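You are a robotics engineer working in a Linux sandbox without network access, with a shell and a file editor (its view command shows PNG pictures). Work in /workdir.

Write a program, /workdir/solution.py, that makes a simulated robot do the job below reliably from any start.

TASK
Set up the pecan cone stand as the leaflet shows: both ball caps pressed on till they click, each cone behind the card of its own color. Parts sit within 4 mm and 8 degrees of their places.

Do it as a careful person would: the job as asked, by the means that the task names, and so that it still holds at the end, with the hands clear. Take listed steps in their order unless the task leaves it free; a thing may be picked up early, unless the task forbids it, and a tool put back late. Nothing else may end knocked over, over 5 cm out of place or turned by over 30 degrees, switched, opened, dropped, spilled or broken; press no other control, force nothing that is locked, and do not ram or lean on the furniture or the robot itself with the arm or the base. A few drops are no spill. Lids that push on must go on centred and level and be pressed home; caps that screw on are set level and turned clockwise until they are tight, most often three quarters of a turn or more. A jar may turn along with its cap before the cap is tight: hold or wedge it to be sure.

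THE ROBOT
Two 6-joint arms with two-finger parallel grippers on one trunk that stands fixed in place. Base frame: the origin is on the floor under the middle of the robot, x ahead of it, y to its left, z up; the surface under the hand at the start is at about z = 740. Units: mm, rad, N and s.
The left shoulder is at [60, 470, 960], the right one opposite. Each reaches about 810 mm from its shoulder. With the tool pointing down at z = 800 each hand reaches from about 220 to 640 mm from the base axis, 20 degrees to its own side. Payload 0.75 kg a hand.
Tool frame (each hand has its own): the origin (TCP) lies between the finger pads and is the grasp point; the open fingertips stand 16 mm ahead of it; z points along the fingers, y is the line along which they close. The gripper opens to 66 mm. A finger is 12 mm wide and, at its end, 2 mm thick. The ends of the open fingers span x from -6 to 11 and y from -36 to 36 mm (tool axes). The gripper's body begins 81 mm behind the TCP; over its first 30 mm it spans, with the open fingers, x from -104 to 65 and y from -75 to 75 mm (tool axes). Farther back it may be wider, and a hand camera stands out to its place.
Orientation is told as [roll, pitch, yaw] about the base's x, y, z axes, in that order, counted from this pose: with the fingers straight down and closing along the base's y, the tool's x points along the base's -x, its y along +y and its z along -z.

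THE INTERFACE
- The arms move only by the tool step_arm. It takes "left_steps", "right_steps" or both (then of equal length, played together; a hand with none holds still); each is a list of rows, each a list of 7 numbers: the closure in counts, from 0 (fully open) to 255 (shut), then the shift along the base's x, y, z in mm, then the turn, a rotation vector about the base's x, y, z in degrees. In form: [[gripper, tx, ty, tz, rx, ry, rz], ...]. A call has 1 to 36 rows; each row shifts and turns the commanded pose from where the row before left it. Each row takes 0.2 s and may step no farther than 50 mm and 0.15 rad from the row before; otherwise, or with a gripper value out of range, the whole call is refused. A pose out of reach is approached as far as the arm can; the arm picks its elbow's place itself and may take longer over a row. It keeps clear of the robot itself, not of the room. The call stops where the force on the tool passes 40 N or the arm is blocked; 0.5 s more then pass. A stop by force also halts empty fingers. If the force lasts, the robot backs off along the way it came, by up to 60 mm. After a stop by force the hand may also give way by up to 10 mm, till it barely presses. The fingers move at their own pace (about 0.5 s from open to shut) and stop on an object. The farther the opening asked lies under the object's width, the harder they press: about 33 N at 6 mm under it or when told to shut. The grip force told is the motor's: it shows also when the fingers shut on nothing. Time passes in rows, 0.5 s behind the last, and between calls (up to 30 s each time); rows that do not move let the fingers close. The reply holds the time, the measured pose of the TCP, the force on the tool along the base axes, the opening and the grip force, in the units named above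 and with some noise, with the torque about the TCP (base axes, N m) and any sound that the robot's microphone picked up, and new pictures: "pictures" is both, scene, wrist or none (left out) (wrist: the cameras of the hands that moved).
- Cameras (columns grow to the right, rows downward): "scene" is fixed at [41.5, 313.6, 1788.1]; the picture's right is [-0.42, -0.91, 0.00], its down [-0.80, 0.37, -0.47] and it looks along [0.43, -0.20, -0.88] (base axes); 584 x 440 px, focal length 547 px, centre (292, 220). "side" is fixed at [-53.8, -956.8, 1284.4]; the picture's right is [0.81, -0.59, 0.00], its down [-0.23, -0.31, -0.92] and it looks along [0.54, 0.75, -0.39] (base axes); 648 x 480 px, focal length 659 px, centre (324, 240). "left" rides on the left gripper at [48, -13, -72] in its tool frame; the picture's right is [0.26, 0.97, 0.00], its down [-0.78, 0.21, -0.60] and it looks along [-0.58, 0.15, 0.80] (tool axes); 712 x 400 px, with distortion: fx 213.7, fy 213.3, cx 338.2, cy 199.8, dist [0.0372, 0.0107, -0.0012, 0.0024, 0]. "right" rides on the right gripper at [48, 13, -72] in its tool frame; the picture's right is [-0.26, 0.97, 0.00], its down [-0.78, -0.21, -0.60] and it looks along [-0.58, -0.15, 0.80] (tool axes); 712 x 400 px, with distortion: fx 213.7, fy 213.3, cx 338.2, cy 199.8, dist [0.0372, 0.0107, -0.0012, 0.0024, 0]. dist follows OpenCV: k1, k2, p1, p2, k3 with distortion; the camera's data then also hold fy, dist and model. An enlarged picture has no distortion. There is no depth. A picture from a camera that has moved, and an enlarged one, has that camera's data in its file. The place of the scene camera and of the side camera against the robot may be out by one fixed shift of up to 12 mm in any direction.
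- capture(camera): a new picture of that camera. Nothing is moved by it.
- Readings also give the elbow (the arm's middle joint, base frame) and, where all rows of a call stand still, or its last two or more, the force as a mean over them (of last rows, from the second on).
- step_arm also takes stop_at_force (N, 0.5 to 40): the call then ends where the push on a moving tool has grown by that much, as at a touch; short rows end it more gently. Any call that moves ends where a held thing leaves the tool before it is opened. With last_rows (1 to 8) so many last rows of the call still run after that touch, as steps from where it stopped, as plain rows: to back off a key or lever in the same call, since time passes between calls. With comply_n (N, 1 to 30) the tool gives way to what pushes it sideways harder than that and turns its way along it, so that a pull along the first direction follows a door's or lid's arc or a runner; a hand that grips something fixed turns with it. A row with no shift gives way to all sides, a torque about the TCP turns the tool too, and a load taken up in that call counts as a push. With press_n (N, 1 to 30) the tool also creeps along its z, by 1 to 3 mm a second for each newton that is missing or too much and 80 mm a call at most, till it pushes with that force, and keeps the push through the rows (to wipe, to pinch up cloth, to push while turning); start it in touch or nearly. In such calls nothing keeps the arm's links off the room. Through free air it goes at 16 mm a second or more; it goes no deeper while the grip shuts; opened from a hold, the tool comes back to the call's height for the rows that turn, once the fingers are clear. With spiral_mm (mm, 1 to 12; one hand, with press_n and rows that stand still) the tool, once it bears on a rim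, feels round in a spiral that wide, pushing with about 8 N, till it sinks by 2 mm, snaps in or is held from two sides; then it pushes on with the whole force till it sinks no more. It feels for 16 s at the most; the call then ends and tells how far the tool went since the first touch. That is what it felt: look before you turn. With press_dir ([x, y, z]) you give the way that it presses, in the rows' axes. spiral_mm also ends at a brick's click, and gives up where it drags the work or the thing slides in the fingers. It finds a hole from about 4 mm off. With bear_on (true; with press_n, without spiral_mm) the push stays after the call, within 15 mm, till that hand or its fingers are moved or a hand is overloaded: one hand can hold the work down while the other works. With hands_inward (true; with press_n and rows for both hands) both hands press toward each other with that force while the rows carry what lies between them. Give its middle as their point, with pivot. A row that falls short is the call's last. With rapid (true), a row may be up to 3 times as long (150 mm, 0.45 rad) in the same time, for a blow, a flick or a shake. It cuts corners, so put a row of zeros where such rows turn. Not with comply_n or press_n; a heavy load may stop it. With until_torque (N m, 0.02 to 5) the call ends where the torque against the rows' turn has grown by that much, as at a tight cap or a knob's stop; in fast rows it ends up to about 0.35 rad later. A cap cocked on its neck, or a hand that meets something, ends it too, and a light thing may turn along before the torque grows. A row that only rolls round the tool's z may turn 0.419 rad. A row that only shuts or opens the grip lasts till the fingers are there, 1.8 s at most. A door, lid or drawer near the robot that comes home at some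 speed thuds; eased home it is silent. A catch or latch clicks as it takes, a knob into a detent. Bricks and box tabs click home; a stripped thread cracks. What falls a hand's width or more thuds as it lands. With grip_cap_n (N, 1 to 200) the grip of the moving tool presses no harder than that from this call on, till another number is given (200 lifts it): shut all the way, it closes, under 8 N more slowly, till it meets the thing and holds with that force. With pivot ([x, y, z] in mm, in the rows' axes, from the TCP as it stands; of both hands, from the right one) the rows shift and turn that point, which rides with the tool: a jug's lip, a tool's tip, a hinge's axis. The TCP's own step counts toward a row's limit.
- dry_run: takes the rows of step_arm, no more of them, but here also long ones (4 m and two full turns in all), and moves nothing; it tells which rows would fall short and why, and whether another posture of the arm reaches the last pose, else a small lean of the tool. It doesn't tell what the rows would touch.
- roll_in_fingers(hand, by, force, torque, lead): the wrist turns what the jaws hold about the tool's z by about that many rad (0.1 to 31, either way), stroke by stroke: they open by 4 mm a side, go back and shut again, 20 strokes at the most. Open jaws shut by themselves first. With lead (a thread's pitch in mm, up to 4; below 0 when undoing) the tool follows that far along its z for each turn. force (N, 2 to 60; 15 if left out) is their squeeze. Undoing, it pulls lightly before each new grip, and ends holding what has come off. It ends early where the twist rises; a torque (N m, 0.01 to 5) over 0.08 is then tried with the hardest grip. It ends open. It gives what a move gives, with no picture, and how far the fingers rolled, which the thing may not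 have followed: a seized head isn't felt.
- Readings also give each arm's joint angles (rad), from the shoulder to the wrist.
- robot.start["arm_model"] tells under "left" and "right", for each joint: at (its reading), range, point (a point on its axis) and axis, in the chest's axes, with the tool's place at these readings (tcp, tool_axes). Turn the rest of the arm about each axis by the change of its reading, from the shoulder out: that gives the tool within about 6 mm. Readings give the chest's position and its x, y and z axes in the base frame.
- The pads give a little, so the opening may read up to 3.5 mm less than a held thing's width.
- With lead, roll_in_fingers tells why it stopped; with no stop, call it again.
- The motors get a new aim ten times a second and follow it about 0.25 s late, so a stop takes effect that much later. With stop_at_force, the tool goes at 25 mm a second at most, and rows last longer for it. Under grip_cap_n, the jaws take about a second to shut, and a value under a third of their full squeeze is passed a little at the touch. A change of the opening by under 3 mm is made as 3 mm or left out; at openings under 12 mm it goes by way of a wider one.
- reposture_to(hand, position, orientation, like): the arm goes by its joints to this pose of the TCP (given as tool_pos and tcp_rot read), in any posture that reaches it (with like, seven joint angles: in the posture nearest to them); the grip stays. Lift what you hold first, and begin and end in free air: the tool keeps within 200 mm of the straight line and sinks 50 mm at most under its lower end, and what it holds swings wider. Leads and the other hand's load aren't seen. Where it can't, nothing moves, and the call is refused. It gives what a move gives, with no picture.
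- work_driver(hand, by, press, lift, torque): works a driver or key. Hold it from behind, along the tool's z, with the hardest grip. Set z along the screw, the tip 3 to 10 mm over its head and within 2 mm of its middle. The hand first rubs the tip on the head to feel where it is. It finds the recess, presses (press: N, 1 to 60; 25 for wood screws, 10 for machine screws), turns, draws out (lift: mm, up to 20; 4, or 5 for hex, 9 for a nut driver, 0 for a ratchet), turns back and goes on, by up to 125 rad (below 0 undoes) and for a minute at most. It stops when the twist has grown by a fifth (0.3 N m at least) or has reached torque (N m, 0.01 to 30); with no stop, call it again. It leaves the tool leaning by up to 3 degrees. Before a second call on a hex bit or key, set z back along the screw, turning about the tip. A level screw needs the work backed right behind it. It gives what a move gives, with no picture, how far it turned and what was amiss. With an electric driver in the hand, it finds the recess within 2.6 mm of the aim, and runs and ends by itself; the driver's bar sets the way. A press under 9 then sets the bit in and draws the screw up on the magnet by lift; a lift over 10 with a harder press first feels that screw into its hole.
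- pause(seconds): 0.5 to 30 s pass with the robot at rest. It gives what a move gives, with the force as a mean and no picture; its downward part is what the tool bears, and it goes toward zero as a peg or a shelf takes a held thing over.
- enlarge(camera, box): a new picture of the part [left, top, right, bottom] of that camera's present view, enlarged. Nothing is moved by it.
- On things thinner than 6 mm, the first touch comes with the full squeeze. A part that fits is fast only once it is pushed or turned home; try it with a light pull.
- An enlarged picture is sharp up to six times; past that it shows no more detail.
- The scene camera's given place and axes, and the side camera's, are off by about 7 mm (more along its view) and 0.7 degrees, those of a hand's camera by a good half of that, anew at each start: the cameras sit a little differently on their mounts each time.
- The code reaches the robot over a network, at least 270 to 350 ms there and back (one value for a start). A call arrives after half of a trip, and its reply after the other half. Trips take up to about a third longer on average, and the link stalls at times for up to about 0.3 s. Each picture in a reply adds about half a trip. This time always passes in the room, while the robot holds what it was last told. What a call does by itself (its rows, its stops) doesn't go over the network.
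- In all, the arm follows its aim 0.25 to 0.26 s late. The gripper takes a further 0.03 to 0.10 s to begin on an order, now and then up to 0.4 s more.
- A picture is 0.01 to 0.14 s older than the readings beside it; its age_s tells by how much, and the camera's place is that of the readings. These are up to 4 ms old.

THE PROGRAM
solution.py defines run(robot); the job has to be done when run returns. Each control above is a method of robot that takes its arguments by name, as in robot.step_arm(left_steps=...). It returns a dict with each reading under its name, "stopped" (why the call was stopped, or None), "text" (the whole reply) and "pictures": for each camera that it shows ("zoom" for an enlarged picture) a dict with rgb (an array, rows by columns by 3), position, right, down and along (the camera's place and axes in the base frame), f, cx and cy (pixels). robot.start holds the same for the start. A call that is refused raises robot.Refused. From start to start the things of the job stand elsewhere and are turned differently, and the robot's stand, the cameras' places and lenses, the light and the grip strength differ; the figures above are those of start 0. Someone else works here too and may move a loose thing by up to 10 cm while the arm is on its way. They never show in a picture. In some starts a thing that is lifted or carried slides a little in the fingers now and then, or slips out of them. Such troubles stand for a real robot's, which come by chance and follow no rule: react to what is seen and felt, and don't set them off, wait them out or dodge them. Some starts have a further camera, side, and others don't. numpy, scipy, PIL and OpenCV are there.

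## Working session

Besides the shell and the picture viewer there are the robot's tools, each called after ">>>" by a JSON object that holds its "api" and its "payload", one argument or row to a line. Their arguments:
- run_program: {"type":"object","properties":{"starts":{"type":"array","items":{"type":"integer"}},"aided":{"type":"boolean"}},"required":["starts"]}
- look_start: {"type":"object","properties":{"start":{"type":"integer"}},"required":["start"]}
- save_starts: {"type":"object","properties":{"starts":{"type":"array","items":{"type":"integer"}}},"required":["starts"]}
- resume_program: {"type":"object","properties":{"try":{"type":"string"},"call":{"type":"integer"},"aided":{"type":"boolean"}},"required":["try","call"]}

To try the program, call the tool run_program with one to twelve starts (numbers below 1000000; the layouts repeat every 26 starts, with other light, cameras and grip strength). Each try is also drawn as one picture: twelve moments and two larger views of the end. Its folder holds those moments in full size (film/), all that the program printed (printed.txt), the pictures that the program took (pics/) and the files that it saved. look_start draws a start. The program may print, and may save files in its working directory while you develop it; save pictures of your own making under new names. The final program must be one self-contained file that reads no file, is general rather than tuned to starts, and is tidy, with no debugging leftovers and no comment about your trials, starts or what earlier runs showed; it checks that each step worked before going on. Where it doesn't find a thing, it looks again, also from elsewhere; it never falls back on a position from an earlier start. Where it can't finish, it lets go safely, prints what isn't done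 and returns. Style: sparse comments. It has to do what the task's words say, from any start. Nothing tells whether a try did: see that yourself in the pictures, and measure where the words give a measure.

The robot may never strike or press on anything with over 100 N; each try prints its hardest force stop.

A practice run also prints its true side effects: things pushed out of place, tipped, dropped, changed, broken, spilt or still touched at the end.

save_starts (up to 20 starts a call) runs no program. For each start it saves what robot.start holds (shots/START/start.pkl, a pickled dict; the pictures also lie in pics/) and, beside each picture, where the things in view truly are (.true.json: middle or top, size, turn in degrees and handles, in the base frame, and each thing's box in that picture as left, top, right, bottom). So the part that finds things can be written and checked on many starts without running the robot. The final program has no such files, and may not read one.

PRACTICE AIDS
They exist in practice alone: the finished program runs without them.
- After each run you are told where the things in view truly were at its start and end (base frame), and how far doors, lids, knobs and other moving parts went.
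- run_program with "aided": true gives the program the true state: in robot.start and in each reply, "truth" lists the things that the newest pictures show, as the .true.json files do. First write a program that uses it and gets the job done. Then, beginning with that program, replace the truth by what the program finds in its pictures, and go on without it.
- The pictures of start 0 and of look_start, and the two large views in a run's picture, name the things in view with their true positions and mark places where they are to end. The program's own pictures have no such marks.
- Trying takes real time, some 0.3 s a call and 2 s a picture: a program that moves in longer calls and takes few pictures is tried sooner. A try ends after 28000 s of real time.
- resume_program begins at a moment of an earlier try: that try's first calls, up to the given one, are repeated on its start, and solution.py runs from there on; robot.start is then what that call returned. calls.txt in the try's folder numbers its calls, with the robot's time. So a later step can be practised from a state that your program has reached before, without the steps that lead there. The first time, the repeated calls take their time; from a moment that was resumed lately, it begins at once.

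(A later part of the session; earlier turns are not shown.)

```bash
cd /workdir; cat src/d_vision.py
```

```text
# ---------------------------------------------------------------- vision

BINS = 16


def tone(rgb):
    """Brightness and two hues, on scales that don't depend on the light."""
    L = np.log(rgb + 25)
    return np.stack([L.mean(-1), 1.6 * (L[..., 0] - L[..., 1]), 1.6 * (L[..., 2] - L[..., 1])], -1)


def edge_distances(img):
    """For each direction of brightening, then for either sense, the distance to such an edge in half pixels."""
    F = cv2.GaussianBlur(tone(img), (0, 0), 0.8)
    F = F - 0.7 * cv2.GaussianBlur(F, (0, 0), 4)
    gx, gy = (cv2.Sobel(F, cv2.CV_32F, *d, scale=1 / 8) for d in ((1, 0), (0, 1)))
    a = 0.5 * np.arctan2(2 * (gx * gy).sum(-1), (gx * gx - gy * gy).sum(-1))
    g = gx * np.cos(a)[..., None] + gy * np.sin(a)[..., None]
    a = a + np.pi * (g[..., 0] < 0)
    size = norm(g, axis=-1)
    low = max(0.008, 2.2 * np.median(size))
    dx, dy = (np.clip(size * f(a) * 10000, -3e4, 3e4).astype(np.int16) for f in (np.cos, np.sin))
    found = cv2.Canny(dx, dy, low * 10000, low * 16000, L2gradient=True) > 0
    rows, cols = np.nonzero(found)
    a = a[found]
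    maps = np.empty((BINS + BINS // 2,) + found.shape, np.uint8)
    for k in range(BINS):
        mask = np.ones(found.shape, np.uint8)
        hit = abs(wrap(a - k * 2 * np.pi / BINS)) < rad(21)
        mask[rows[hit], cols[hit]] = 0
        maps[k] = np.minimum(2 * cv2.distanceTransform(mask, cv2.DIST_L2, 3) + 0.5, 255)
    maps[BINS:] = np.minimum(maps[:BINS // 2], maps[BINS // 2:BINS])
    return maps


class Lens:
    """A camera without distortion at the pose T; screens are what stands in its way."""

    def __init__(self, T, f, c, w, h, screens=()):
        self.T, self.f, self.c, self.w, self.h, self.screens = T, f, np.array(c, float), w, h, list(screens)

    @property
    def eye(self):
        return self.T[:3, 3]

    def project(self, P):
        Q = (P - self.eye) @ self.T[:3, :3]
        depth = np.maximum(Q[..., 2:], 1e-3)
        return self.c + self.f * Q[..., :2] / depth, depth[..., 0]

    def inside(self, uv, margin=3):
        return (uv > margin).all(-1) & (uv < np.array([self.w, self.h]) - 1 - margin).all(-1)

    def slopes(self, P):
        """How the pixels of points move as the points do."""
        Q = (P - self.eye) @ self.T[:3, :3]
        R = self.T[:3, :3].T
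        return (R[None, :2] - (Q[:, :2] / Q[:, 2:])[:, :, None] * R[2]) * (self.f / Q[:, 2])[:, None, None]


class View(Lens):
    """An enlarged picture of a camera."""

    def __init__(self, picture, camera=None):
        self.rgb, self.camera = np.asarray(picture["rgb"]), camera
        super().__init__(camera_pose(picture), float(picture["f"]), (picture["cx"] - 0.5, picture["cy"] - 0.5),
                         *self.rgb.shape[1::-1])
        self.smooth = cv2.GaussianBlur(self.rgb.astype(np.float32), (0, 0), 0.7)
        self.grain = float(np.median(norm(np.diff(tone(self.smooth[::5]), axis=1), axis=-1)))
        self.paints, self.doubt = {}, (2.0, 0.3)

    @cached_property
    def distances(self):
        """The distances to edges, and last those to the rim of what is red."""
        red = self.painted("red").astype(np.uint8)
        rim = cv2.distanceTransform(red, cv2.DIST_L2, 3) + cv2.distanceTransform(1 - red, cv2.DIST_L2, 3)
        return np.vstack([edge_distances(self.smooth), [(2 * np.minimum(rim, 128) - 1).astype(np.uint8)]])

    def painted(self, paint):
        if not self.paints:
            r, g, b = np.moveaxis(np.log(self.smooth + 12), -1, 0)
            light = np.percentile(g[::4, ::4], 75)
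            red = r - g - 0.8 * (g - b)
            self.paints = {"red": red > np.median(red[::4, ::4]) + 0.33, "green": (g - r > 0.1) & (g - b > 0.2),
                           "blue": (b - r > 0.15) & (b > g), "dark": g < light - 0.5,
                           "white": (r - b < 0.42) & (abs(r - g) < 0.25) & (g > light - 0.6)}
        return self.paints[paint]

    def pixels(self, P):
        """Rows and columns of points, and which of them lie in the picture."""
        uv = self.project(P)[0] + 0.5
        u, v = np.clip(uv[..., 0], 0, self.w - 1), np.clip(uv[..., 1], 0, self.h - 1)
        return v.astype(np.int32), u.astype(np.int32), (u == uv[..., 0]) & (v == uv[..., 1])

    def closeness(self, P, bins, width):
        v, u, shown = self.pixels(P)
        near = (1 / (1 + (np.arange(256) / (2 * width)) ** 2)).astype(np.float32)
        return np.where(shown, near[self.distances[bins, v, u]], 0.25)

    def covered(self, things=()):
        mask = np.zeros((self.h, self.w), np.uint8)
        for thing in self.screens + list(things):
            for corners in thing.shape.corners:
                uv, depth = self.project(apply(thing.T, corners))
                if depth.min() > 3:
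                    cv2.fillConvexPoly(mask, cv2.convexHull(uv.astype(np.int32)), 1)
        return mask > 0


def camera_pose(picture):
    return squared_up(pose(np.column_stack([picture[k] for k in ("right", "down", "along")]), picture["position"]))


def in_sight(eye, P, things):
    clear = np.ones(len(P), bool)
    for thing in things:
        back = inv(thing.T)
        clear &= ~hides(thing.shape, apply(back, eye), apply(back, P), thing.blur)
    return clear


class Trace:
    """The edge points of some things that a view should show; with others None, wherever they fall."""

    def __init__(self, view, things, others=(), pitch=5.0, most=400):
        rows = [np.zeros((0, 11))]
        screens = list(things) if others is None else list({id(t): t for t in (*things, *others, *view.screens)}.values())
        for i, thing in enumerate(things):
            eye = apply(inv(thing.T), view.eye)
            E = thing.shape.seen_from(eye)
            P = apply(thing.T, E[:, :3])
            uv, depth = view.project(P)
            ahead = view.project(P + E[:, 3:6] @ thing.T[:3, :3].T * E[:, 9:10])[0]
            ok = (view.inside(uv) | (others is None)) & (depth > 15)
            walked = np.cumsum(np.minimum(norm(ahead - uv, axis=1), pitch) * ok) // pitch
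            ok &= np.diff(walked, prepend=0) > 0
            E, P = E[ok], P[ok]
            if len(E):
                ok = ~hides(thing.shape, eye, E[:, :3], -0.4) & (P[:, 2] > TABLE - 3)
                ok &= in_sight(view.eye, P, [t for t in screens if t is not thing])
                rows.append(np.c_[E[ok, :9], E[ok, 10], np.full(ok.sum(), i)])
        rows = np.vstack(rows)
        if len(rows) > most:
            rows = rows[np.linspace(0, len(rows) - 1, most).astype(int)]
        self.view, self.things, self.rows = view, list(things), rows
        self.signed, self.owner = rows[:, 9] > 0, rows[:, 10].astype(int)
        self.red = np.array([t.kind == "cap" for t in things], bool)[self.owner]
        self.update()

    def __len__(self):
        return len(self.rows)

    def update(self):
        T = np.array([t.T for t in self.things])[self.owner]
        turn = lambda v: np.einsum("nij,nj->ni", T[:, :3, :3], v)
        self.P = turn(self.rows[:, :3]) + T[:, :3, 3]
        self.uv, self.depth = self.view.project(self.P)
        self.J = self.view.slopes(self.P)
        self.along = unit(np.einsum("nij,nj->ni", self.J, turn(self.rows[:, 3:6])))
        self.across = self.along[:, ::-1] * [1, -1]
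        into = np.einsum("nij,nj->ni", self.J, turn(self.rows[:, 6:9]))
        self.across *= np.where((into * self.across).sum(1) < 0, -1, 1)[:, None]

    def bins(self):
        k = np.round(np.arctan2(self.across[:, 1], self.across[:, 0]) * BINS / (2 * np.pi)).astype(int)
        return np.select([self.red, self.signed], [-1, k % BINS], BINS + k % (BINS // 2))

    def motion(self, pivot):
        """Shifts across the edges, in pixels, for a twist of the things about pivot."""
        n = np.einsum("ni,nij->nj", self.across, self.J)
        return np.c_[n, np.cross(self.P - pivot, n)]

    def measure(self, reach):
        """Offsets to the edges in the picture, across each edge, and how clear these are."""
        half = int(2 * reach) + 3
        s = np.arange(-half, half + 1) * 0.5
        grid = (self.uv[:, None, None] + self.along[:, None, None] * np.array([-1.5, 0, 1.5])[None, :, None, None]
                + self.across[:, None, None] * s[None, None, :, None]).reshape(-1, len(s), 2).astype(np.float32)
        strip = cv2.remap(self.view.smooth, grid, None, cv2.INTER_LINEAR, borderMode=cv2.BORDER_REPLICATE)
        strip = strip.reshape(len(self), 3, len(s), 3).mean(1)
        g = (strip[:, 2:] - strip[:, :-2]) / (strip.mean(1, keepdims=True) + 25)
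        g = np.stack([g.mean(-1), 1.6 * (g[..., 0] - g[..., 1]), 1.6 * (g[..., 2] - g[..., 1])], -1)
        size = norm(g, axis=-1)
        size *= ~self.signed[:, None] | (g[..., 0] > 0)
        mid, left, right = size[:, 1:-1], size[:, :-2], size[:, 2:]
        peak = (mid > left) & (mid >= right) & (mid > max(0.012, 1.3 * self.view.grain))
        s = s[2:-2]
        if self.red.any():
            u, v = (self.uv + self.across * np.add.outer([3, -3], s)[..., None, None] + 0.5).astype(int).T
            inside, outside = self.view.painted("red")[v.clip(0, self.view.h - 1), u.clip(0, self.view.w - 1)].transpose(2, 0, 1)
            peak &= inside & ~outside | ~self.red[:, None]
        k = np.argmax(peak * np.sqrt(np.minimum(mid, 0.1)) * np.exp(-0.5 * (s / (0.6 * reach)) ** 2), 1)
        i = np.arange(len(self))
        mid, left, right = mid[i, k], left[i, k], right[i, k]
        offset = s[k] + 0.25 * (right - left) / np.maximum(2 * mid - left - right, 1e-9) * peak[i, k]
        return offset, peak[i, k] * np.minimum(mid / 0.04, 1)

    def hits(self):
        """How well each point lies on an edge, from 0 to 1."""
        if not len(self):
            return np.zeros(0)
        self.update()
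        offset, clear = self.measure(2.5)
        return clear * np.exp(-(offset / 1.5) ** 4)


def support(traces, thing=None):
    """The share of the points that lie on an edge, a little less where they are few."""
    hits = [t.hits()[[thing in (None, t.things[i]) for i in t.owner]] for t in traces if len(t)]
    hits = np.concatenate(hits + [np.zeros(0)])
    return float(hits.sum() / (len(hits) + 4))


def spread(shift, turn, R=None):
    """The square root of a twist's covariance: mm and degrees along the axes R."""
    L = np.diag(np.r_[np.ones(3) * shift, np.ones(3) * rad(turn)])
    return L if R is None else np.kron(np.eye(2), R) @ L


def sliding(shift, turn):
    return spread((shift, shift, 0), (0, 0, turn))[:, [0, 1, 5]]


class Freedom:
    """Views or things that may move together by the twist L @ z about pivot, with z of unit spread."""

    def __init__(self, members, L, pivot, moved=np.zeros(6)):
        self.members, self.L, self.pivot = list(members), L, np.array(pivot, float)
        self.z = np.linalg.lstsq(L, moved)[0]

    def set(self, z):
        M = twist(self.L @ z, self.pivot) @ inv(twist(self.L @ self.z, self.pivot))
        self.z = np.array(z)
        for member in self.members:
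            member.T = M @ member.T

    def moves(self, trace):
        return np.array([t in self.members for t in trace.things], float)[trace.owner] - (trace.view in self.members)

    def motion(self, trace):
        moves = self.moves(trace)
        if not moves.any():
            return np.zeros((len(trace), len(self.z)))
        return moves[:, None] * trace.motion(self.pivot + (self.L @ self.z)[:3]) @ self.L


class Swell:
    """Shading makes round things look a little thicker or thinner than they are, which mustn't pass for distance."""

    z = np.zeros(1)

    def __init__(self, view):
        self.view = view

    def set(self, z):
        pass

    def motion(self, trace):
        rounded = np.array([t.kind in ("cap", "cone", "post") for t in trace.things])[trace.owner]
        return (0.5 * (trace.view is self.view) * rounded * trace.view.f / trace.depth)[:, None]


def refine(traces, freedoms, reaches=(4, 3, 2, 2)):
    """Moves the freedoms till the edges fit; gives the covariance that is left."""
    traces = [t for t in traces if len(t)]
    cuts = np.cumsum([len(f.z) for f in freedoms])
    H = np.eye(cuts[-1])
    for reach in reaches if traces else ():
        J, r, w = [], [], []
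        for trace in traces:
            trace.update()
            offset, clear = trace.measure(reach)
            J.append(np.hstack([f.motion(trace) for f in freedoms]))
            r.append(offset)
            w.append(clear)
        J, r, w = np.vstack(J), np.concatenate(r), np.concatenate(w)
        z = np.concatenate([f.z for f in freedoms])
        step = np.zeros(len(z))
        for scale in (reach * 0.6, reach * 0.4, reach * 0.3):
            weight = w / (1 + ((r - J @ step) / scale) ** 2) ** 2
            H = (J.T * weight) @ J + np.eye(len(z))
            step = np.linalg.solve(H, J.T @ (weight * r) - z)
        for f, part in zip(freedoms, np.split(z + step, cuts[:-1])):
            f.set(part)
    for trace in traces:
        trace.update()
    return np.linalg.inv(H)


def search(traces, freedom, tries=900, scale=1):
    """Finds the best fit within so many times the freedom's spread, by a swarm of guesses that narrows down."""
    traces = [t for t in traces if len(t) and freedom.moves(t).any()]
    if not traces:
        return
    total = sum(np.sqrt(np.count_nonzero(freedom.moves(t))) for t in traces)
    now = twist(freedom.L @ freedom.z, freedom.pivot)
    sets, J = [], []
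    for t in traces:
        t.update()
        pick = np.flatnonzero(freedom.moves(t))
        pick = pick[np.linspace(0, len(pick) - 1, min(len(pick), 1 + int(160 * np.sqrt(len(pick)) / total))).astype(int)]
        sets.append((t.view, t.P[pick], t.bins()[pick]))
        J.append(freedom.motion(t)[pick])
    J = np.vstack(J)
    gain, axes = np.linalg.eigh(J.T @ J / len(J))
    gain = np.sqrt(np.maximum(gain, 1e-12))

    def score(zs, width):
        xi = zs @ freedom.L.T
        R, shift = Rotation.from_rotvec(xi[:, 3:]).as_matrix(), xi[:, None, :3]
        fit = 0
        for view, P, bins in sets:
            if view in freedom.members:
                Q = apply(now, (P - freedom.pivot - shift) @ R + freedom.pivot)
            else:
                Q = (apply(inv(now), P) - freedom.pivot) @ R.transpose(0, 2, 1) + shift + freedom.pivot
            fit = fit + view.closeness(Q, bins, width).sum(1)
        return fit / len(J) - 0.004 * (zs * zs).sum(1) / scale ** 2

    rng = np.random.default_rng(1)
    zs = np.vstack([freedom.z, freedom.z + scale * rng.normal(size=(2 * tries, len(gain)))])
    width = max(scale * gain.max() / 3.5, 2.0)
    while True:
        best = zs[np.argsort(-score(zs, width))[:tries // 30]]
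        if width < 1.6:
            break
        jitter = rng.normal(size=(30 * len(best), len(gain))) * np.minimum(0.6 * width / gain, 0.5 * scale) @ axes.T
        zs = np.vstack([best, np.repeat(best, 30, 0) + jitter])
        width *= 0.7
    freedom.set(best[0])


def put(group, T):
    """Moves things together, so that the first comes to T."""
    M = T @ inv(group[0].T)
    for thing in group:
        thing.T = squared_up(M @ thing.T)


def within(trace, thing):
    """Rows and columns of the pixels just within the traced edges of a thing."""
    inset = np.maximum(0.2 * thing.shape.box_half.min() * trace.view.f / trace.depth, 2.5)[:, None]
    own = (trace.owner == trace.things.index(thing)) & ((trace.rows[:, 2] < CONE_RIM - 0.1) | (thing.kind != "cone"))
    u, v = (trace.uv + inset * trace.across + 0.5)[own].astype(int).T
    return np.clip(v, 0, trace.view.h - 1), np.clip(u, 0, trace.view.w - 1)


def paint_share(traces, thing):
    """How much of what lies just within the thing's edges has its colour."""
    shares = [t.view.painted(thing.paint)[within(t, thing)] for t in traces if len(t) and thing in t.things]
    shares = np.concatenate(shares + [np.zeros(0)])
    return float((shares.sum() + 1) / (len(shares) + 2))


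def quality(traces, thing):
    """How sure it is, from 0 to 1, that the thing and those traced with it lie where they are put."""
    if thing.paint in (None, "white") or thing.kind == "card":
        return support(traces)
    return support(traces) * min(1, paint_share(traces, thing) / 0.55)


def likely_places(view, group, rest, period, centre, size, others):
    """Poses on the table at which the edges of a group of things might lie, the likeliest first."""
    root = group[0]
    step = 3 if root.shape.radius < 80 else 6
    grid = np.mgrid[-size[0]:size[0] + 1:step, -size[1]:size[1] + 1:step].transpose(1, 2, 0) + centre[:2]
    covered = view.covered([t for t in others if not (root.fallen and t.kind in FLOORS)])
    height = TABLE + apply(rest, root.shape.middle)[2]
    v, u, shown = view.pixels(np.dstack([grid, np.full(grid.shape[:2], height)]))
    if root.paint:
        shown &= cv2.blur((view.painted(root.paint) & ~covered).astype(np.float32), (5, 5))[v, u] > 0.3
    if not shown.any():
        return []
    centre = grid[shown].mean(0)
    rows, cols = (np.flatnonzero(shown.any(axis)) for axis in (1, 0))
    grid, shown = (a[rows[0]:rows[-1] + 1, cols[0]:cols[-1] + 1] for a in (grid, shown))
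    width = 0.7 * step * view.f / norm(np.r_[centre, TABLE] - view.eye)
    near = (255 / (1 + (np.arange(256) / (2 * width)) ** 2)).astype(np.uint8)[view.distances]
    near[:, covered] = 64
    K = np.array([[view.f, 0, view.c[0]], [0, view.f, view.c[1]], [0, 0, 1]]) @ view.T[:3, :3].T
    onto_grid = step * K[:, [1, 0, 2]]
    yaws = rad(np.arange(0, period, 5))
    fits = np.zeros((len(yaws),) + shown.shape, np.float32)
    for fit, yaw in zip(fits, yaws):
        put(group, at(*centre, TABLE, yaw) @ rest)
        trace = Trace(view, group, None, pitch=3, most=70)
        for P, k in zip(trace.P + np.r_[grid[0, 0] - centre, 0] - view.eye, trace.bins()):
            onto_grid[:, 2] = K @ P
            fit += cv2.warpPerspective(near[k], onto_grid, shown.shape[::-1],
                                       flags=cv2.WARP_INVERSE_MAP | cv2.INTER_NEAREST, borderValue=64)
        fit *= shown / (255 * max(len(trace), 1))
    places = []
    while len(places) < 7 and fits.max() > 0.36:
        i, *cell = np.unravel_index(fits.argmax(), fits.shape)
        places.append(at(*grid[tuple(cell)], TABLE, yaws[i]) @ rest)
        fits[(abs(wrap(yaws - yaws[i])) < 0.4)[:, None, None] & (norm(grid - grid[tuple(cell)], axis=2) < 18)] = 0
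    return places


def rate(views, group, T, others):
    """Fits a group of things to the views, starting from the pose T; gives how sure that is, and the pose."""
    put(group, T)
    root, before = group[0], [view.T for view in views]
    freedoms = [Freedom(group, spread(4, 4) if root.fallen else sliding(5, 4), root.middle)]
    if root.fallen:
        search([Trace(view, group, others) for view in views], freedoms[0], 450)
    for view in views:
        ray = turn_onto(Z, unit(root.middle - view.eye))
        freedoms.append(Freedom([view], spread((0.7, 0.7, view.doubt[0]), view.doubt[1], ray), root.middle))
    for reaches in ((6, 4, 3), (3, 2)):
        traces = [Trace(view, group, others, most=150) for view in views]
        refine(traces, freedoms, reaches)
    sure = quality(traces, root) * min(1, 0.45 + share_shown(views, group, others))
    for view, T in zip(views, before):
        view.T = T
    return sure, root.T


def share_shown(views, group, others):
    """How much of a group of things the best of the views shows."""
    count = lambda view, screens: len(Trace(view, group, screens, most=9999))
    return max(count(view, others) / max(count(view, None), 20) for view in views)


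def overlaps(a, b):
    cores = (apply(inv(other.T) @ one.T, 0.6 * one.shape.wires + 0.4 * one.shape.middle) for one, other in ((a, b), (b, a)))
    return any(depth_in(other.shape, core).max() > 1 for other, core in zip((b, a), cores))


def upside_down(view, thing):
    """Whether the print on a card or sign that lies flat runs the other way than its pose has it."""
    x, z = np.mgrid[BLANKS[thing.kind]].reshape(2, -1)
    patch = np.c_[x, 0 * x + thing.shape.box_half[1], z]
    mirrored = thing.shape.middle + (patch - thing.shape.middle) * [-1, 1, -1]
    here, there = (tone(view.smooth[view.pixels(apply(thing.T, P))[:2]])[:, 0].std() for P in (patch, mirrored))
    return here > there


def levels(thing, centre, size, others):
    """The heights over the table at which a thing may lie in an area."""
    near = [t for t in others if t.kind in FLOORS and norm((t.middle - centre)[:2]) < norm(size) + 60]
    return sorted({0, *(round(t.T[2, 3] - TABLE + FLOORS[t.kind]) for t in near * thing.fallen)})


def detect(views, group, centre, size, others):
    """The best fit of a group of things that rests somewhere in an area of the table: how sure it is, and the pose."""
    root, before, centre = group[0], group[0].T, np.array(centre, float)
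    places = ((view, T) for view in views[:1 if root.fallen else None] for level in levels(root, centre, size, others)
              for rest, period in RESTS[root.kind][:None if root.fallen else 1]
              for T in likely_places(view, group, raised(rest, level), period, centre, size, others))
    berths = [rate(views, group, T, others) for T in root.berths * root.fallen]
    best = max([(0.0, before), *berths], key=lambda fit: fit[0])
    apart = lambda: not any(overlaps(root, other) for other in others)
    for view, T in places:
        if best[0] > 0.88:
            break
        sure, T = rate([view], group, T, others)
        if sure > max(0.55, best[0] - 0.05) and apart():
            sure, T = rate(views, group, T, others)
            if sure > best[0] and apart():
                best = sure, T
    put(group, before)
    return best
```

```bash
cd /workdir; cat src/a_geom.py src/b_shape.py src/c_parts.py
```

```text
import re
from contextlib import suppress
from copy import copy
from functools import cache, cached_property
from itertools import product

import cv2
import numpy as np
from scipy.sparse import csr_array
from scipy.sparse.csgraph import dijkstra
from scipy.spatial import ConvexHull
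from scipy.spatial.transform import Rotation

# ---------------------------------------------------------------- geometry

X, Y, Z = np.eye(3)
DOWN = np.diag([-1.0, 1.0, -1.0])
rad, deg, norm = np.radians, np.degrees, np.linalg.norm


def rx(a):
    c, s = np.cos(a), np.sin(a)
    return np.array([[1, 0, 0], [0, c, -s], [0, s, c]])


def ry(a):
    c, s = np.cos(a), np.sin(a)
    return np.array([[c, 0, s], [0, 1, 0], [-s, 0, c]])


def rz(a):
    c, s = np.cos(a), np.sin(a)
    return np.array([[c, -s, 0], [s, c, 0], [0, 0, 1]])


def rot(v):
    return cv2.Rodrigues(np.asarray(v, float))[0]


def rotvec(R):
    return Rotation.from_matrix(R).as_rotvec()


def pose(R=None, p=(0, 0, 0)):
    T = np.eye(4)
    if R is not None:
        T[:3, :3] = R
    T[:3, 3] = p
    return T


def at(x=0.0, y=0.0, z=0.0, yaw=0.0):
    return pose(rz(yaw), (x, y, z))


def raised(T, height):
    return at(z=height) @ T


def backed(T, distance):
    return T @ at(z=-distance)


def inv(T):
    return pose(T[:3, :3].T, -T[:3, :3].T @ T[:3, 3])


def squared_up(T):
    U, _, V = np.linalg.svd(T[:3, :3])
    return pose(U @ V, T[:3, 3])


def apply(T, P):
    return np.asarray(P) @ T[:3, :3].T + T[:3, 3]


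def unit(v):
    return v / np.maximum(norm(v, axis=-1, keepdims=True), 1e-12)


def wrap(a):
    return (a + np.pi) % (2 * np.pi) - np.pi


def yaw_of(T):
    return np.arctan2(T[1, 0] - T[0, 1], T[0, 0] + T[1, 1])


def tilt_of(T):
    return np.arccos(np.clip(T[2, 2], -1, 1))


def twist(xi, pivot):
    """The motion that turns by xi[3:] about pivot and shifts by xi[:3]."""
    R = rot(xi[3:])
    return pose(R, pivot + xi[:3] - R @ pivot)


def untwist(M, pivot):
    return np.r_[apply(M, pivot) - pivot, rotvec(M[:3, :3])]


def between(A, B, t):
    R = rot(t * rotvec(B[:3, :3] @ A[:3, :3].T)) @ A[:3, :3]
    return pose(R, A[:3, 3] + t * (B[:3, 3] - A[:3, 3]))


def turn_onto(a, b):
    axis = np.cross(a, b)
    return rot(unit(axis) * np.arctan2(norm(axis), a @ b))


# ---------------------------------------------------------------- shapes

def circle(n):
    a = (np.arange(n) + 0.5) * 2 * np.pi / n
    return np.c_[np.cos(a), np.sin(a), 0 * a]


class Shape:
    """A rigid thing: sampled edges for the cameras, convex solids for hiding and collisions."""

    def __init__(self):
        # edge columns: point, tangent, normal of face one and of face two, spacing, face one is brighter
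        self.edges = np.zeros((0, 14))
        # outline columns: point on the axis, radius, slope, spacing
        self.outlines = np.zeros((0, 6))
        self.knobs, self.solids, self.corners = [], [], []

    def add(self, P, t, n1, n2, gap, bright):
        rows = np.zeros((len(P), 14))
        rows[:, 0:3], rows[:, 3:6], rows[:, 6:9], rows[:, 9:12] = P, t, n1, n2
        rows[:, 12], rows[:, 13] = gap, bright
        self.edges = np.vstack([self.edges, rows])

    def line(self, a, b, n1, n2, bright=False, gap=1.5):
        a, b = np.array(a, float), np.array(b, float)
        n = max(1, round(norm(b - a) / gap - 0.1))
        self.add(a + np.outer((np.arange(n) + 0.5) / n, b - a), unit(b - a), n1, n2, gap, bright)

    def ring(self, centre, r, wall, face=Z, bright=False):
        n = max(16, round(r * 4 / 8) * 8)
        out = circle(n)
        self.add(centre + r * out, np.cross(Z, out), face, wall * out, 2 * np.pi * r / n, bright)

    def rim(self, x, y, z, dx, dy, wall, corner=0.0):
        """The edges of a level rectangle; its walls face out (1) or in (-1)."""
        for n, t, half, length in ((X, Y, dx, dy), (-X, Y, dx, dy), (Y, X, dy, dx), (-Y, X, dy, dx)):
            mid = np.array([x, y, z]) + n * half / 2
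            if length > 5:
                reach = t * (length / 2 - corner)
                self.line(mid - reach, mid + reach, Z, wall * n, True)

    def prism(self, outline, thick, frame):
        """The edges of a counter-clockwise outline drawn out along the z of frame."""
        P = np.c_[outline, np.zeros(len(outline))] @ frame.T
        ez = frame[:, 2]
        sides = np.cross(unit(np.roll(P, -1, 0) - P), ez)
        for i, (a, b) in enumerate(zip(P, np.roll(P, -1, 0))):
            for s in (1, -1):
                self.line(a + s * ez * thick / 2, b + s * ez * thick / 2, sides[i], s * ez)
            if thick > 5:
                self.line(a - ez * thick / 2, a + ez * thick / 2, sides[i], sides[i - 1])

    def solid(self, points):
        points = np.array(points, float)
        self.solids.append(np.unique(ConvexHull(points).equations.round(5), axis=0))
        self.corners.append(points)

    def box(self, xs, ys, zs):
        self.solid([(x, y, z) for x in xs for y in ys for z in zs])

    def turned(self, x, y, z0, r0, z1, r1, drawn=True):
        """An upright cylinder or cone."""
        n = round((z1 - z0) / 1.5 - 0.1)
        t = (np.arange(n) + 0.5) / n
        one = np.ones(n)
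        rows = np.c_[x * one, y * one, z0 + t * (z1 - z0), r0 + t * (r1 - r0), one * (r1 - r0) / (z1 - z0), 1.5 * one]
        if drawn:
            self.outlines = np.vstack([self.outlines, rows])
        a = np.arange(10) * np.pi / 5
        self.solid([(x + r * np.cos(b), y + r * np.sin(b), z) for z, r in ((z0, r0), (z1, r1)) for b in a])

    def knob(self, *profile):
        """A convex turned thing that shows only by its outline, from pairs of radius and height."""
        self.knobs.append(np.vstack([r * circle(32) + z * Z for r, z in profile]))
        self.solid(np.vstack([r * circle(8) + z * Z for r, z in profile]))

    def peg(self, x, y, z0, z1):
        self.turned(x, y, z0, 4.0, z1 - 2, 4.0)
        self.ring(np.array([x, y, z1]), 2.4, 1)

    def seen_from(self, eye):
        """Edge points facing eye: points, tangents, directions into face one, spacings, polarities."""
        E = self.edges
        ray = unit(eye - E[:, :3])
        one, two = (ray * E[:, 6:9]).sum(1), (ray * E[:, 9:12]).sum(1)
        into = np.cross(E[:, 3:6], E[:, 6:9])
        into *= -np.sign((into * E[:, 9:12]).sum(1))[:, None]
        keep = (np.maximum(one, two) > 0.05) & (np.minimum(abs(one), abs(two) + E[:, 13]) > 0.04)
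        parts = [np.c_[E[:, :6], into, E[:, 12], E[:, 13] * (one > 0.1)][keep]]
        O = self.outlines
        if len(O):
            d = eye - O[:, :3]
            cos = (O[:, 3] + O[:, 4] * d[:, 2]) / np.maximum(np.hypot(d[:, 0], d[:, 1]), 1e-6)
            for s in (1, -1):
                a = np.arctan2(d[:, 1], d[:, 0]) + s * np.arccos(np.clip(cos, -1, 1))
                out = np.c_[np.cos(a), np.sin(a), 0 * a]
                rows = np.c_[O[:, :3] + out * O[:, 3:4], unit(Z + out * O[:, 4:5]), -out, O[:, 5], 0 * a]
                parts.append(rows[abs(cos) < 0.9])
        for P in self.knobs:
            frame = turn_onto(Z, unit(self.middle - eye))
            Q, flat = (P - eye) @ frame, frame[:, :2].T
            sides = ConvexHull(Q[:, :2] / Q[:, 2:] * norm(self.middle - eye)).equations
            out = circle(48)[:, :2]
            side = sides[(out @ sides[:, :2].T / sides[:, 2]).argmin(1)]
            r = -side[:, 2:] / (out * side[:, :2]).sum(1, keepdims=True)
            parts.append(np.c_[self.middle + r * out @ flat, side[:, 1::-1] * [1, -1] @ flat, -side[:, :2] @ flat, r / 7.6, 0 * r])
        return np.vstack(parts)

    def bound(self, pitch=5.0):
        P = np.vstack(self.corners)
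        self.middle = (P.min(0) + P.max(0)) / 2
        self.radius = norm(P - self.middle, axis=1).max()
        self.box_half = np.ptp(P, axis=0) / 2
        self.ends = np.outer([0.9, -0.9], self.box_half * (self.box_half > 25) * [1, 1, 0])
        self.wires = np.unique(np.vstack([hull_wires(c, pitch) for c in self.corners]).round(2), axis=0)
        return self


def hull_wires(corners, pitch):
    """Points along the edges of a convex solid."""
    hull = ConvexHull(corners)
    points = [corners]
    for face, plane, neighbours in zip(hull.simplices, hull.equations, hull.neighbors):
        for k, other in enumerate(neighbours):
            a, b = corners[np.sort(np.delete(face, k))]
            if plane[:3] @ hull.equations[other, :3] < 0.999:
                points.append(np.linspace(a, b, int(norm(b - a) / pitch) + 2))
    return np.vstack(points)


def depth_in(shape, P):
    """How far the points lie inside the shape; below zero outside."""
    return np.max([-(P @ S[:, :3].T + S[:, 3]).max(1) for S in shape.solids], axis=0)


def hides(shape, eye, P, grow):
    """Which points the shape hides from eye, all in its own frame."""
    d = P - eye
    along = np.clip(d @ (shape.middle - eye) / (d * d).sum(1), 0, 1)
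    near = np.flatnonzero(norm(eye + d * along[:, None] - shape.middle, axis=1) < shape.radius + max(grow, 0))
    hidden = np.zeros(len(P), bool)
    if len(near):
        d = d[near]
        end = 1 - 1.0 / norm(d, axis=1)
        for S in shape.solids:
            rate = d @ S[:, :3].T + 1e-9
            t = (grow - S[:, :3] @ eye - S[:, 3]) / rate
            enter = np.where(rate < 0, t, 0).max(1)
            leave = np.where(rate > 0, t, 1).min(1)
            hidden[near] |= (enter < np.minimum(leave, end)) & (enter > 0)
    return hidden


def gap(a, b, limit):
    """About the least distance between two things, up to limit; below zero where they overlap."""
    if norm(a.middle - b.middle) > a.shape.radius + b.shape.radius + limit:
        return limit
    for one, other in ((a, b), (b, a)):
        P = apply(inv(other.T) @ one.T, one.shape.wires)
        P = P[(abs(P - other.shape.middle) < other.shape.box_half + max(limit, 0)).all(1)]
        if len(P):
            limit = min(limit, -depth_in(other.shape, P).max())
    return limit


# ---------------------------------------------------------------- the kit

TABLE = 740.0
COLOURS = {"red": -68.0, "green": 0.0, "blue": 68.0}
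END, FRONT, BACK = 112.0, -22.0, 50.0
CONE_RIM = 112.8
CONE_SLOPE = np.arctan2(24.0 - 1.3, CONE_RIM)


def base_shape():
    s = Shape()
    s.rim(0, 0, 16, 256, 172, 1, 7)
    s.box((-128, 128), (-86, 86), (0, 16))
    for u in (-END, END):
        s.rim(u, 14, 16, 11.2, 129.4, -1)
    for u in COLOURS.values():
        s.rim(u, -72, 16, 57.2, 3, -1)
    return s


def shelf_shape():
    s = Shape()
    s.rim(0, 0, 10, 250, 54, 1, 6)
    s.box((-125, 125), (-27, 27), (0, 10))
    for u, r in ((-END, 4.6), (-68, 16), (0, 16), (68, 16), (END, 4.6)):
        s.ring(np.array([u, 0, 10]), r, -1, Z, True)
    return s


def board_shape():
    s = Shape()
    s.prism([(-64, 0), (64, 0), (64, 110), (6, 110), (6, 82), (-64, 82)], 10, np.array([Y, Z, X]).T)
    s.box((-5, 5), (-64, 64), (0, 82))
    s.box((-5, 5), (6, 64), (0, 110))
    s.peg(0, -36, 82, 104)
    s.peg(0, 36, 110, 132)
    return s


def post_shape():
    s = Shape()
    s.turned(0, 0, 0, 9, 70, 9)
    s.ring(np.array([0, 0, 70.7]), 8.7, 1)
    s.ring(np.array([0, 0, 0.3]), 8.7, 1, -Z)
    s.peg(0, 0, 71, 85)
    return s


def plate_shape(length, thick, height):
    s = Shape()
    x = length / 2
    s.prism([(-x, 0), (x, 0), (x, height), (-x, height)], thick, np.array([X, Z, -Y]).T)
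    s.box((-x, x), (-thick / 2, thick / 2), (0, height))
    return s


def cone_shape():
    s = Shape()
    s.turned(0, 0, 0, 1.3, CONE_RIM, 24.0)
    s.ring(np.array([0, 0, CONE_RIM]), 24.0, 1)
    s.turned(0, 0, CONE_RIM, 22, 122, 9, drawn=False)
    return s


def cap_shape():
    s = Shape()
    s.knob((6.9, 0), (10.7, 5.1), (12, 11), (10.6, 17), (6.9, 20.9), (2.9, 22.5))
    return s


def rack_shape():
    s = Shape()
    s.rim(0, 0, 16, 230, 156, 1, 7)
    s.box((-115, 115), (-78, 78), (0, 16))
    return s


def leaflet_shape():
    s = Shape()
    up, out = rx(rad(-32)) @ Z, rx(rad(-32)) @ -Y
    corners = [np.array([x, 0, 8]) + h * up for x, h in ((-210, 0), (210, 0), (210, 297), (-210, 297))]
    for a, b in zip(corners, np.roll(corners, -1, 0)):
        s.line(a, b, out, unit(np.cross(b - a, out)))
    s.solid(corners + [(x, 160, 0) for x in (-210, 210)])
    return s


SHAPES = {kind: shape.bound() for kind, shape in {
    "base": base_shape(), "shelf": shelf_shape(), "board": board_shape(), "post": post_shape(),
    "sign": plate_shape(250, 16, 44), "card": plate_shape(56, 2, 40), "cone": cone_shape(), "cap": cap_shape(),
    "rack": rack_shape(), "leaflet": leaflet_shape()}.items()}

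# the ways in which things lie on the table, the usual one first, each with the turn (degrees) that changes nothing
UPRIGHT = np.eye(4)
RESTS = {"base": [(UPRIGHT, 360)], "rack": [(UPRIGHT, 360)], "leaflet": [(UPRIGHT, 360)], "shelf": [(UPRIGHT, 180)],
         "cap": [(UPRIGHT, 1)], "cone": [(pose(ry(np.pi / 2 - CONE_SLOPE), (-60, 0, 1.3)), 360)],
         "post": [(UPRIGHT, 1), (pose(ry(np.pi / 2), (-42, 0, 9)), 360)],
         "board": [(UPRIGHT, 360), *((pose(ry(s * np.pi / 2), (-66 * s, 0, 5)), 360) for s in (1, -1))],
         "sign": [(UPRIGHT, 180), (pose(rx(np.pi / 2), (0, 22, 8)), 180)],
         "card": [(UPRIGHT, 180), (pose(rx(np.pi / 2), (0, 20, 1)), 180)]}
# a blank patch of the face (x and z), where there would be print if the thing were upside down
BLANKS = {"sign": np.s_[-11:-5:0.5, 15:29:0.5], "card": np.s_[-20:20:0.5, 10:17:0.5]}
# the flat parts that something may fall on
FLOORS = {"rack": 16, "base": 16, "shelf": 10}


class Thing:
    def __init__(self, kind, paint=None, T=UPRIGHT, shape=None):
        self.kind, self.paint, self.T = kind, paint, T
        self.shape = shape or SHAPES[kind]
        # what it sits on or in, its place there, and the spread of its pose about that place and a pivot
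        self.on, self.seat, self.play, self.pivot = None, None, None, self.shape.middle
        self.blur, self.margin = 0.2, 0.0
        # its place in the rack, whether it has clicked onto a peg, and the tones in which it has shown
        self.home, self.fast, self.tones = None, False, []
        # which of its rests it is in, whether it lies loosely as it fell, and the poses that it may have fallen into
        self.rest, self.fallen, self.berths = 0, False, []

    def __str__(self):
        return f"{self.paint} {self.kind}" if self.paint and self.kind in ("cone", "card") else self.kind

    def sit(self, on, seat, play, pivot=(0, 0, 0)):
        self.on, self.seat, self.play, self.pivot, self.fallen = on, seat, play, np.array(pivot, float), False

    @property
    def middle(self):
        return apply(self.T, self.shape.middle)


def stocked_rack():
    rack = Thing("rack")
    parts = [Thing("board", "white", at(x, 0, 6)) for x in (-92, -42)]
    parts += [Thing("post", "white", at(8, y, 6)) for y in (-42, 42)]
    parts += [Thing("card", None, at(72, y, 6)) for y in (-44, 4, 52)]
    for part in parts:
        part.sit(rack, part.T, sliding(0.5, 0.4))
        part.home = part.T[:3, 3]
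    return [rack] + parts
```

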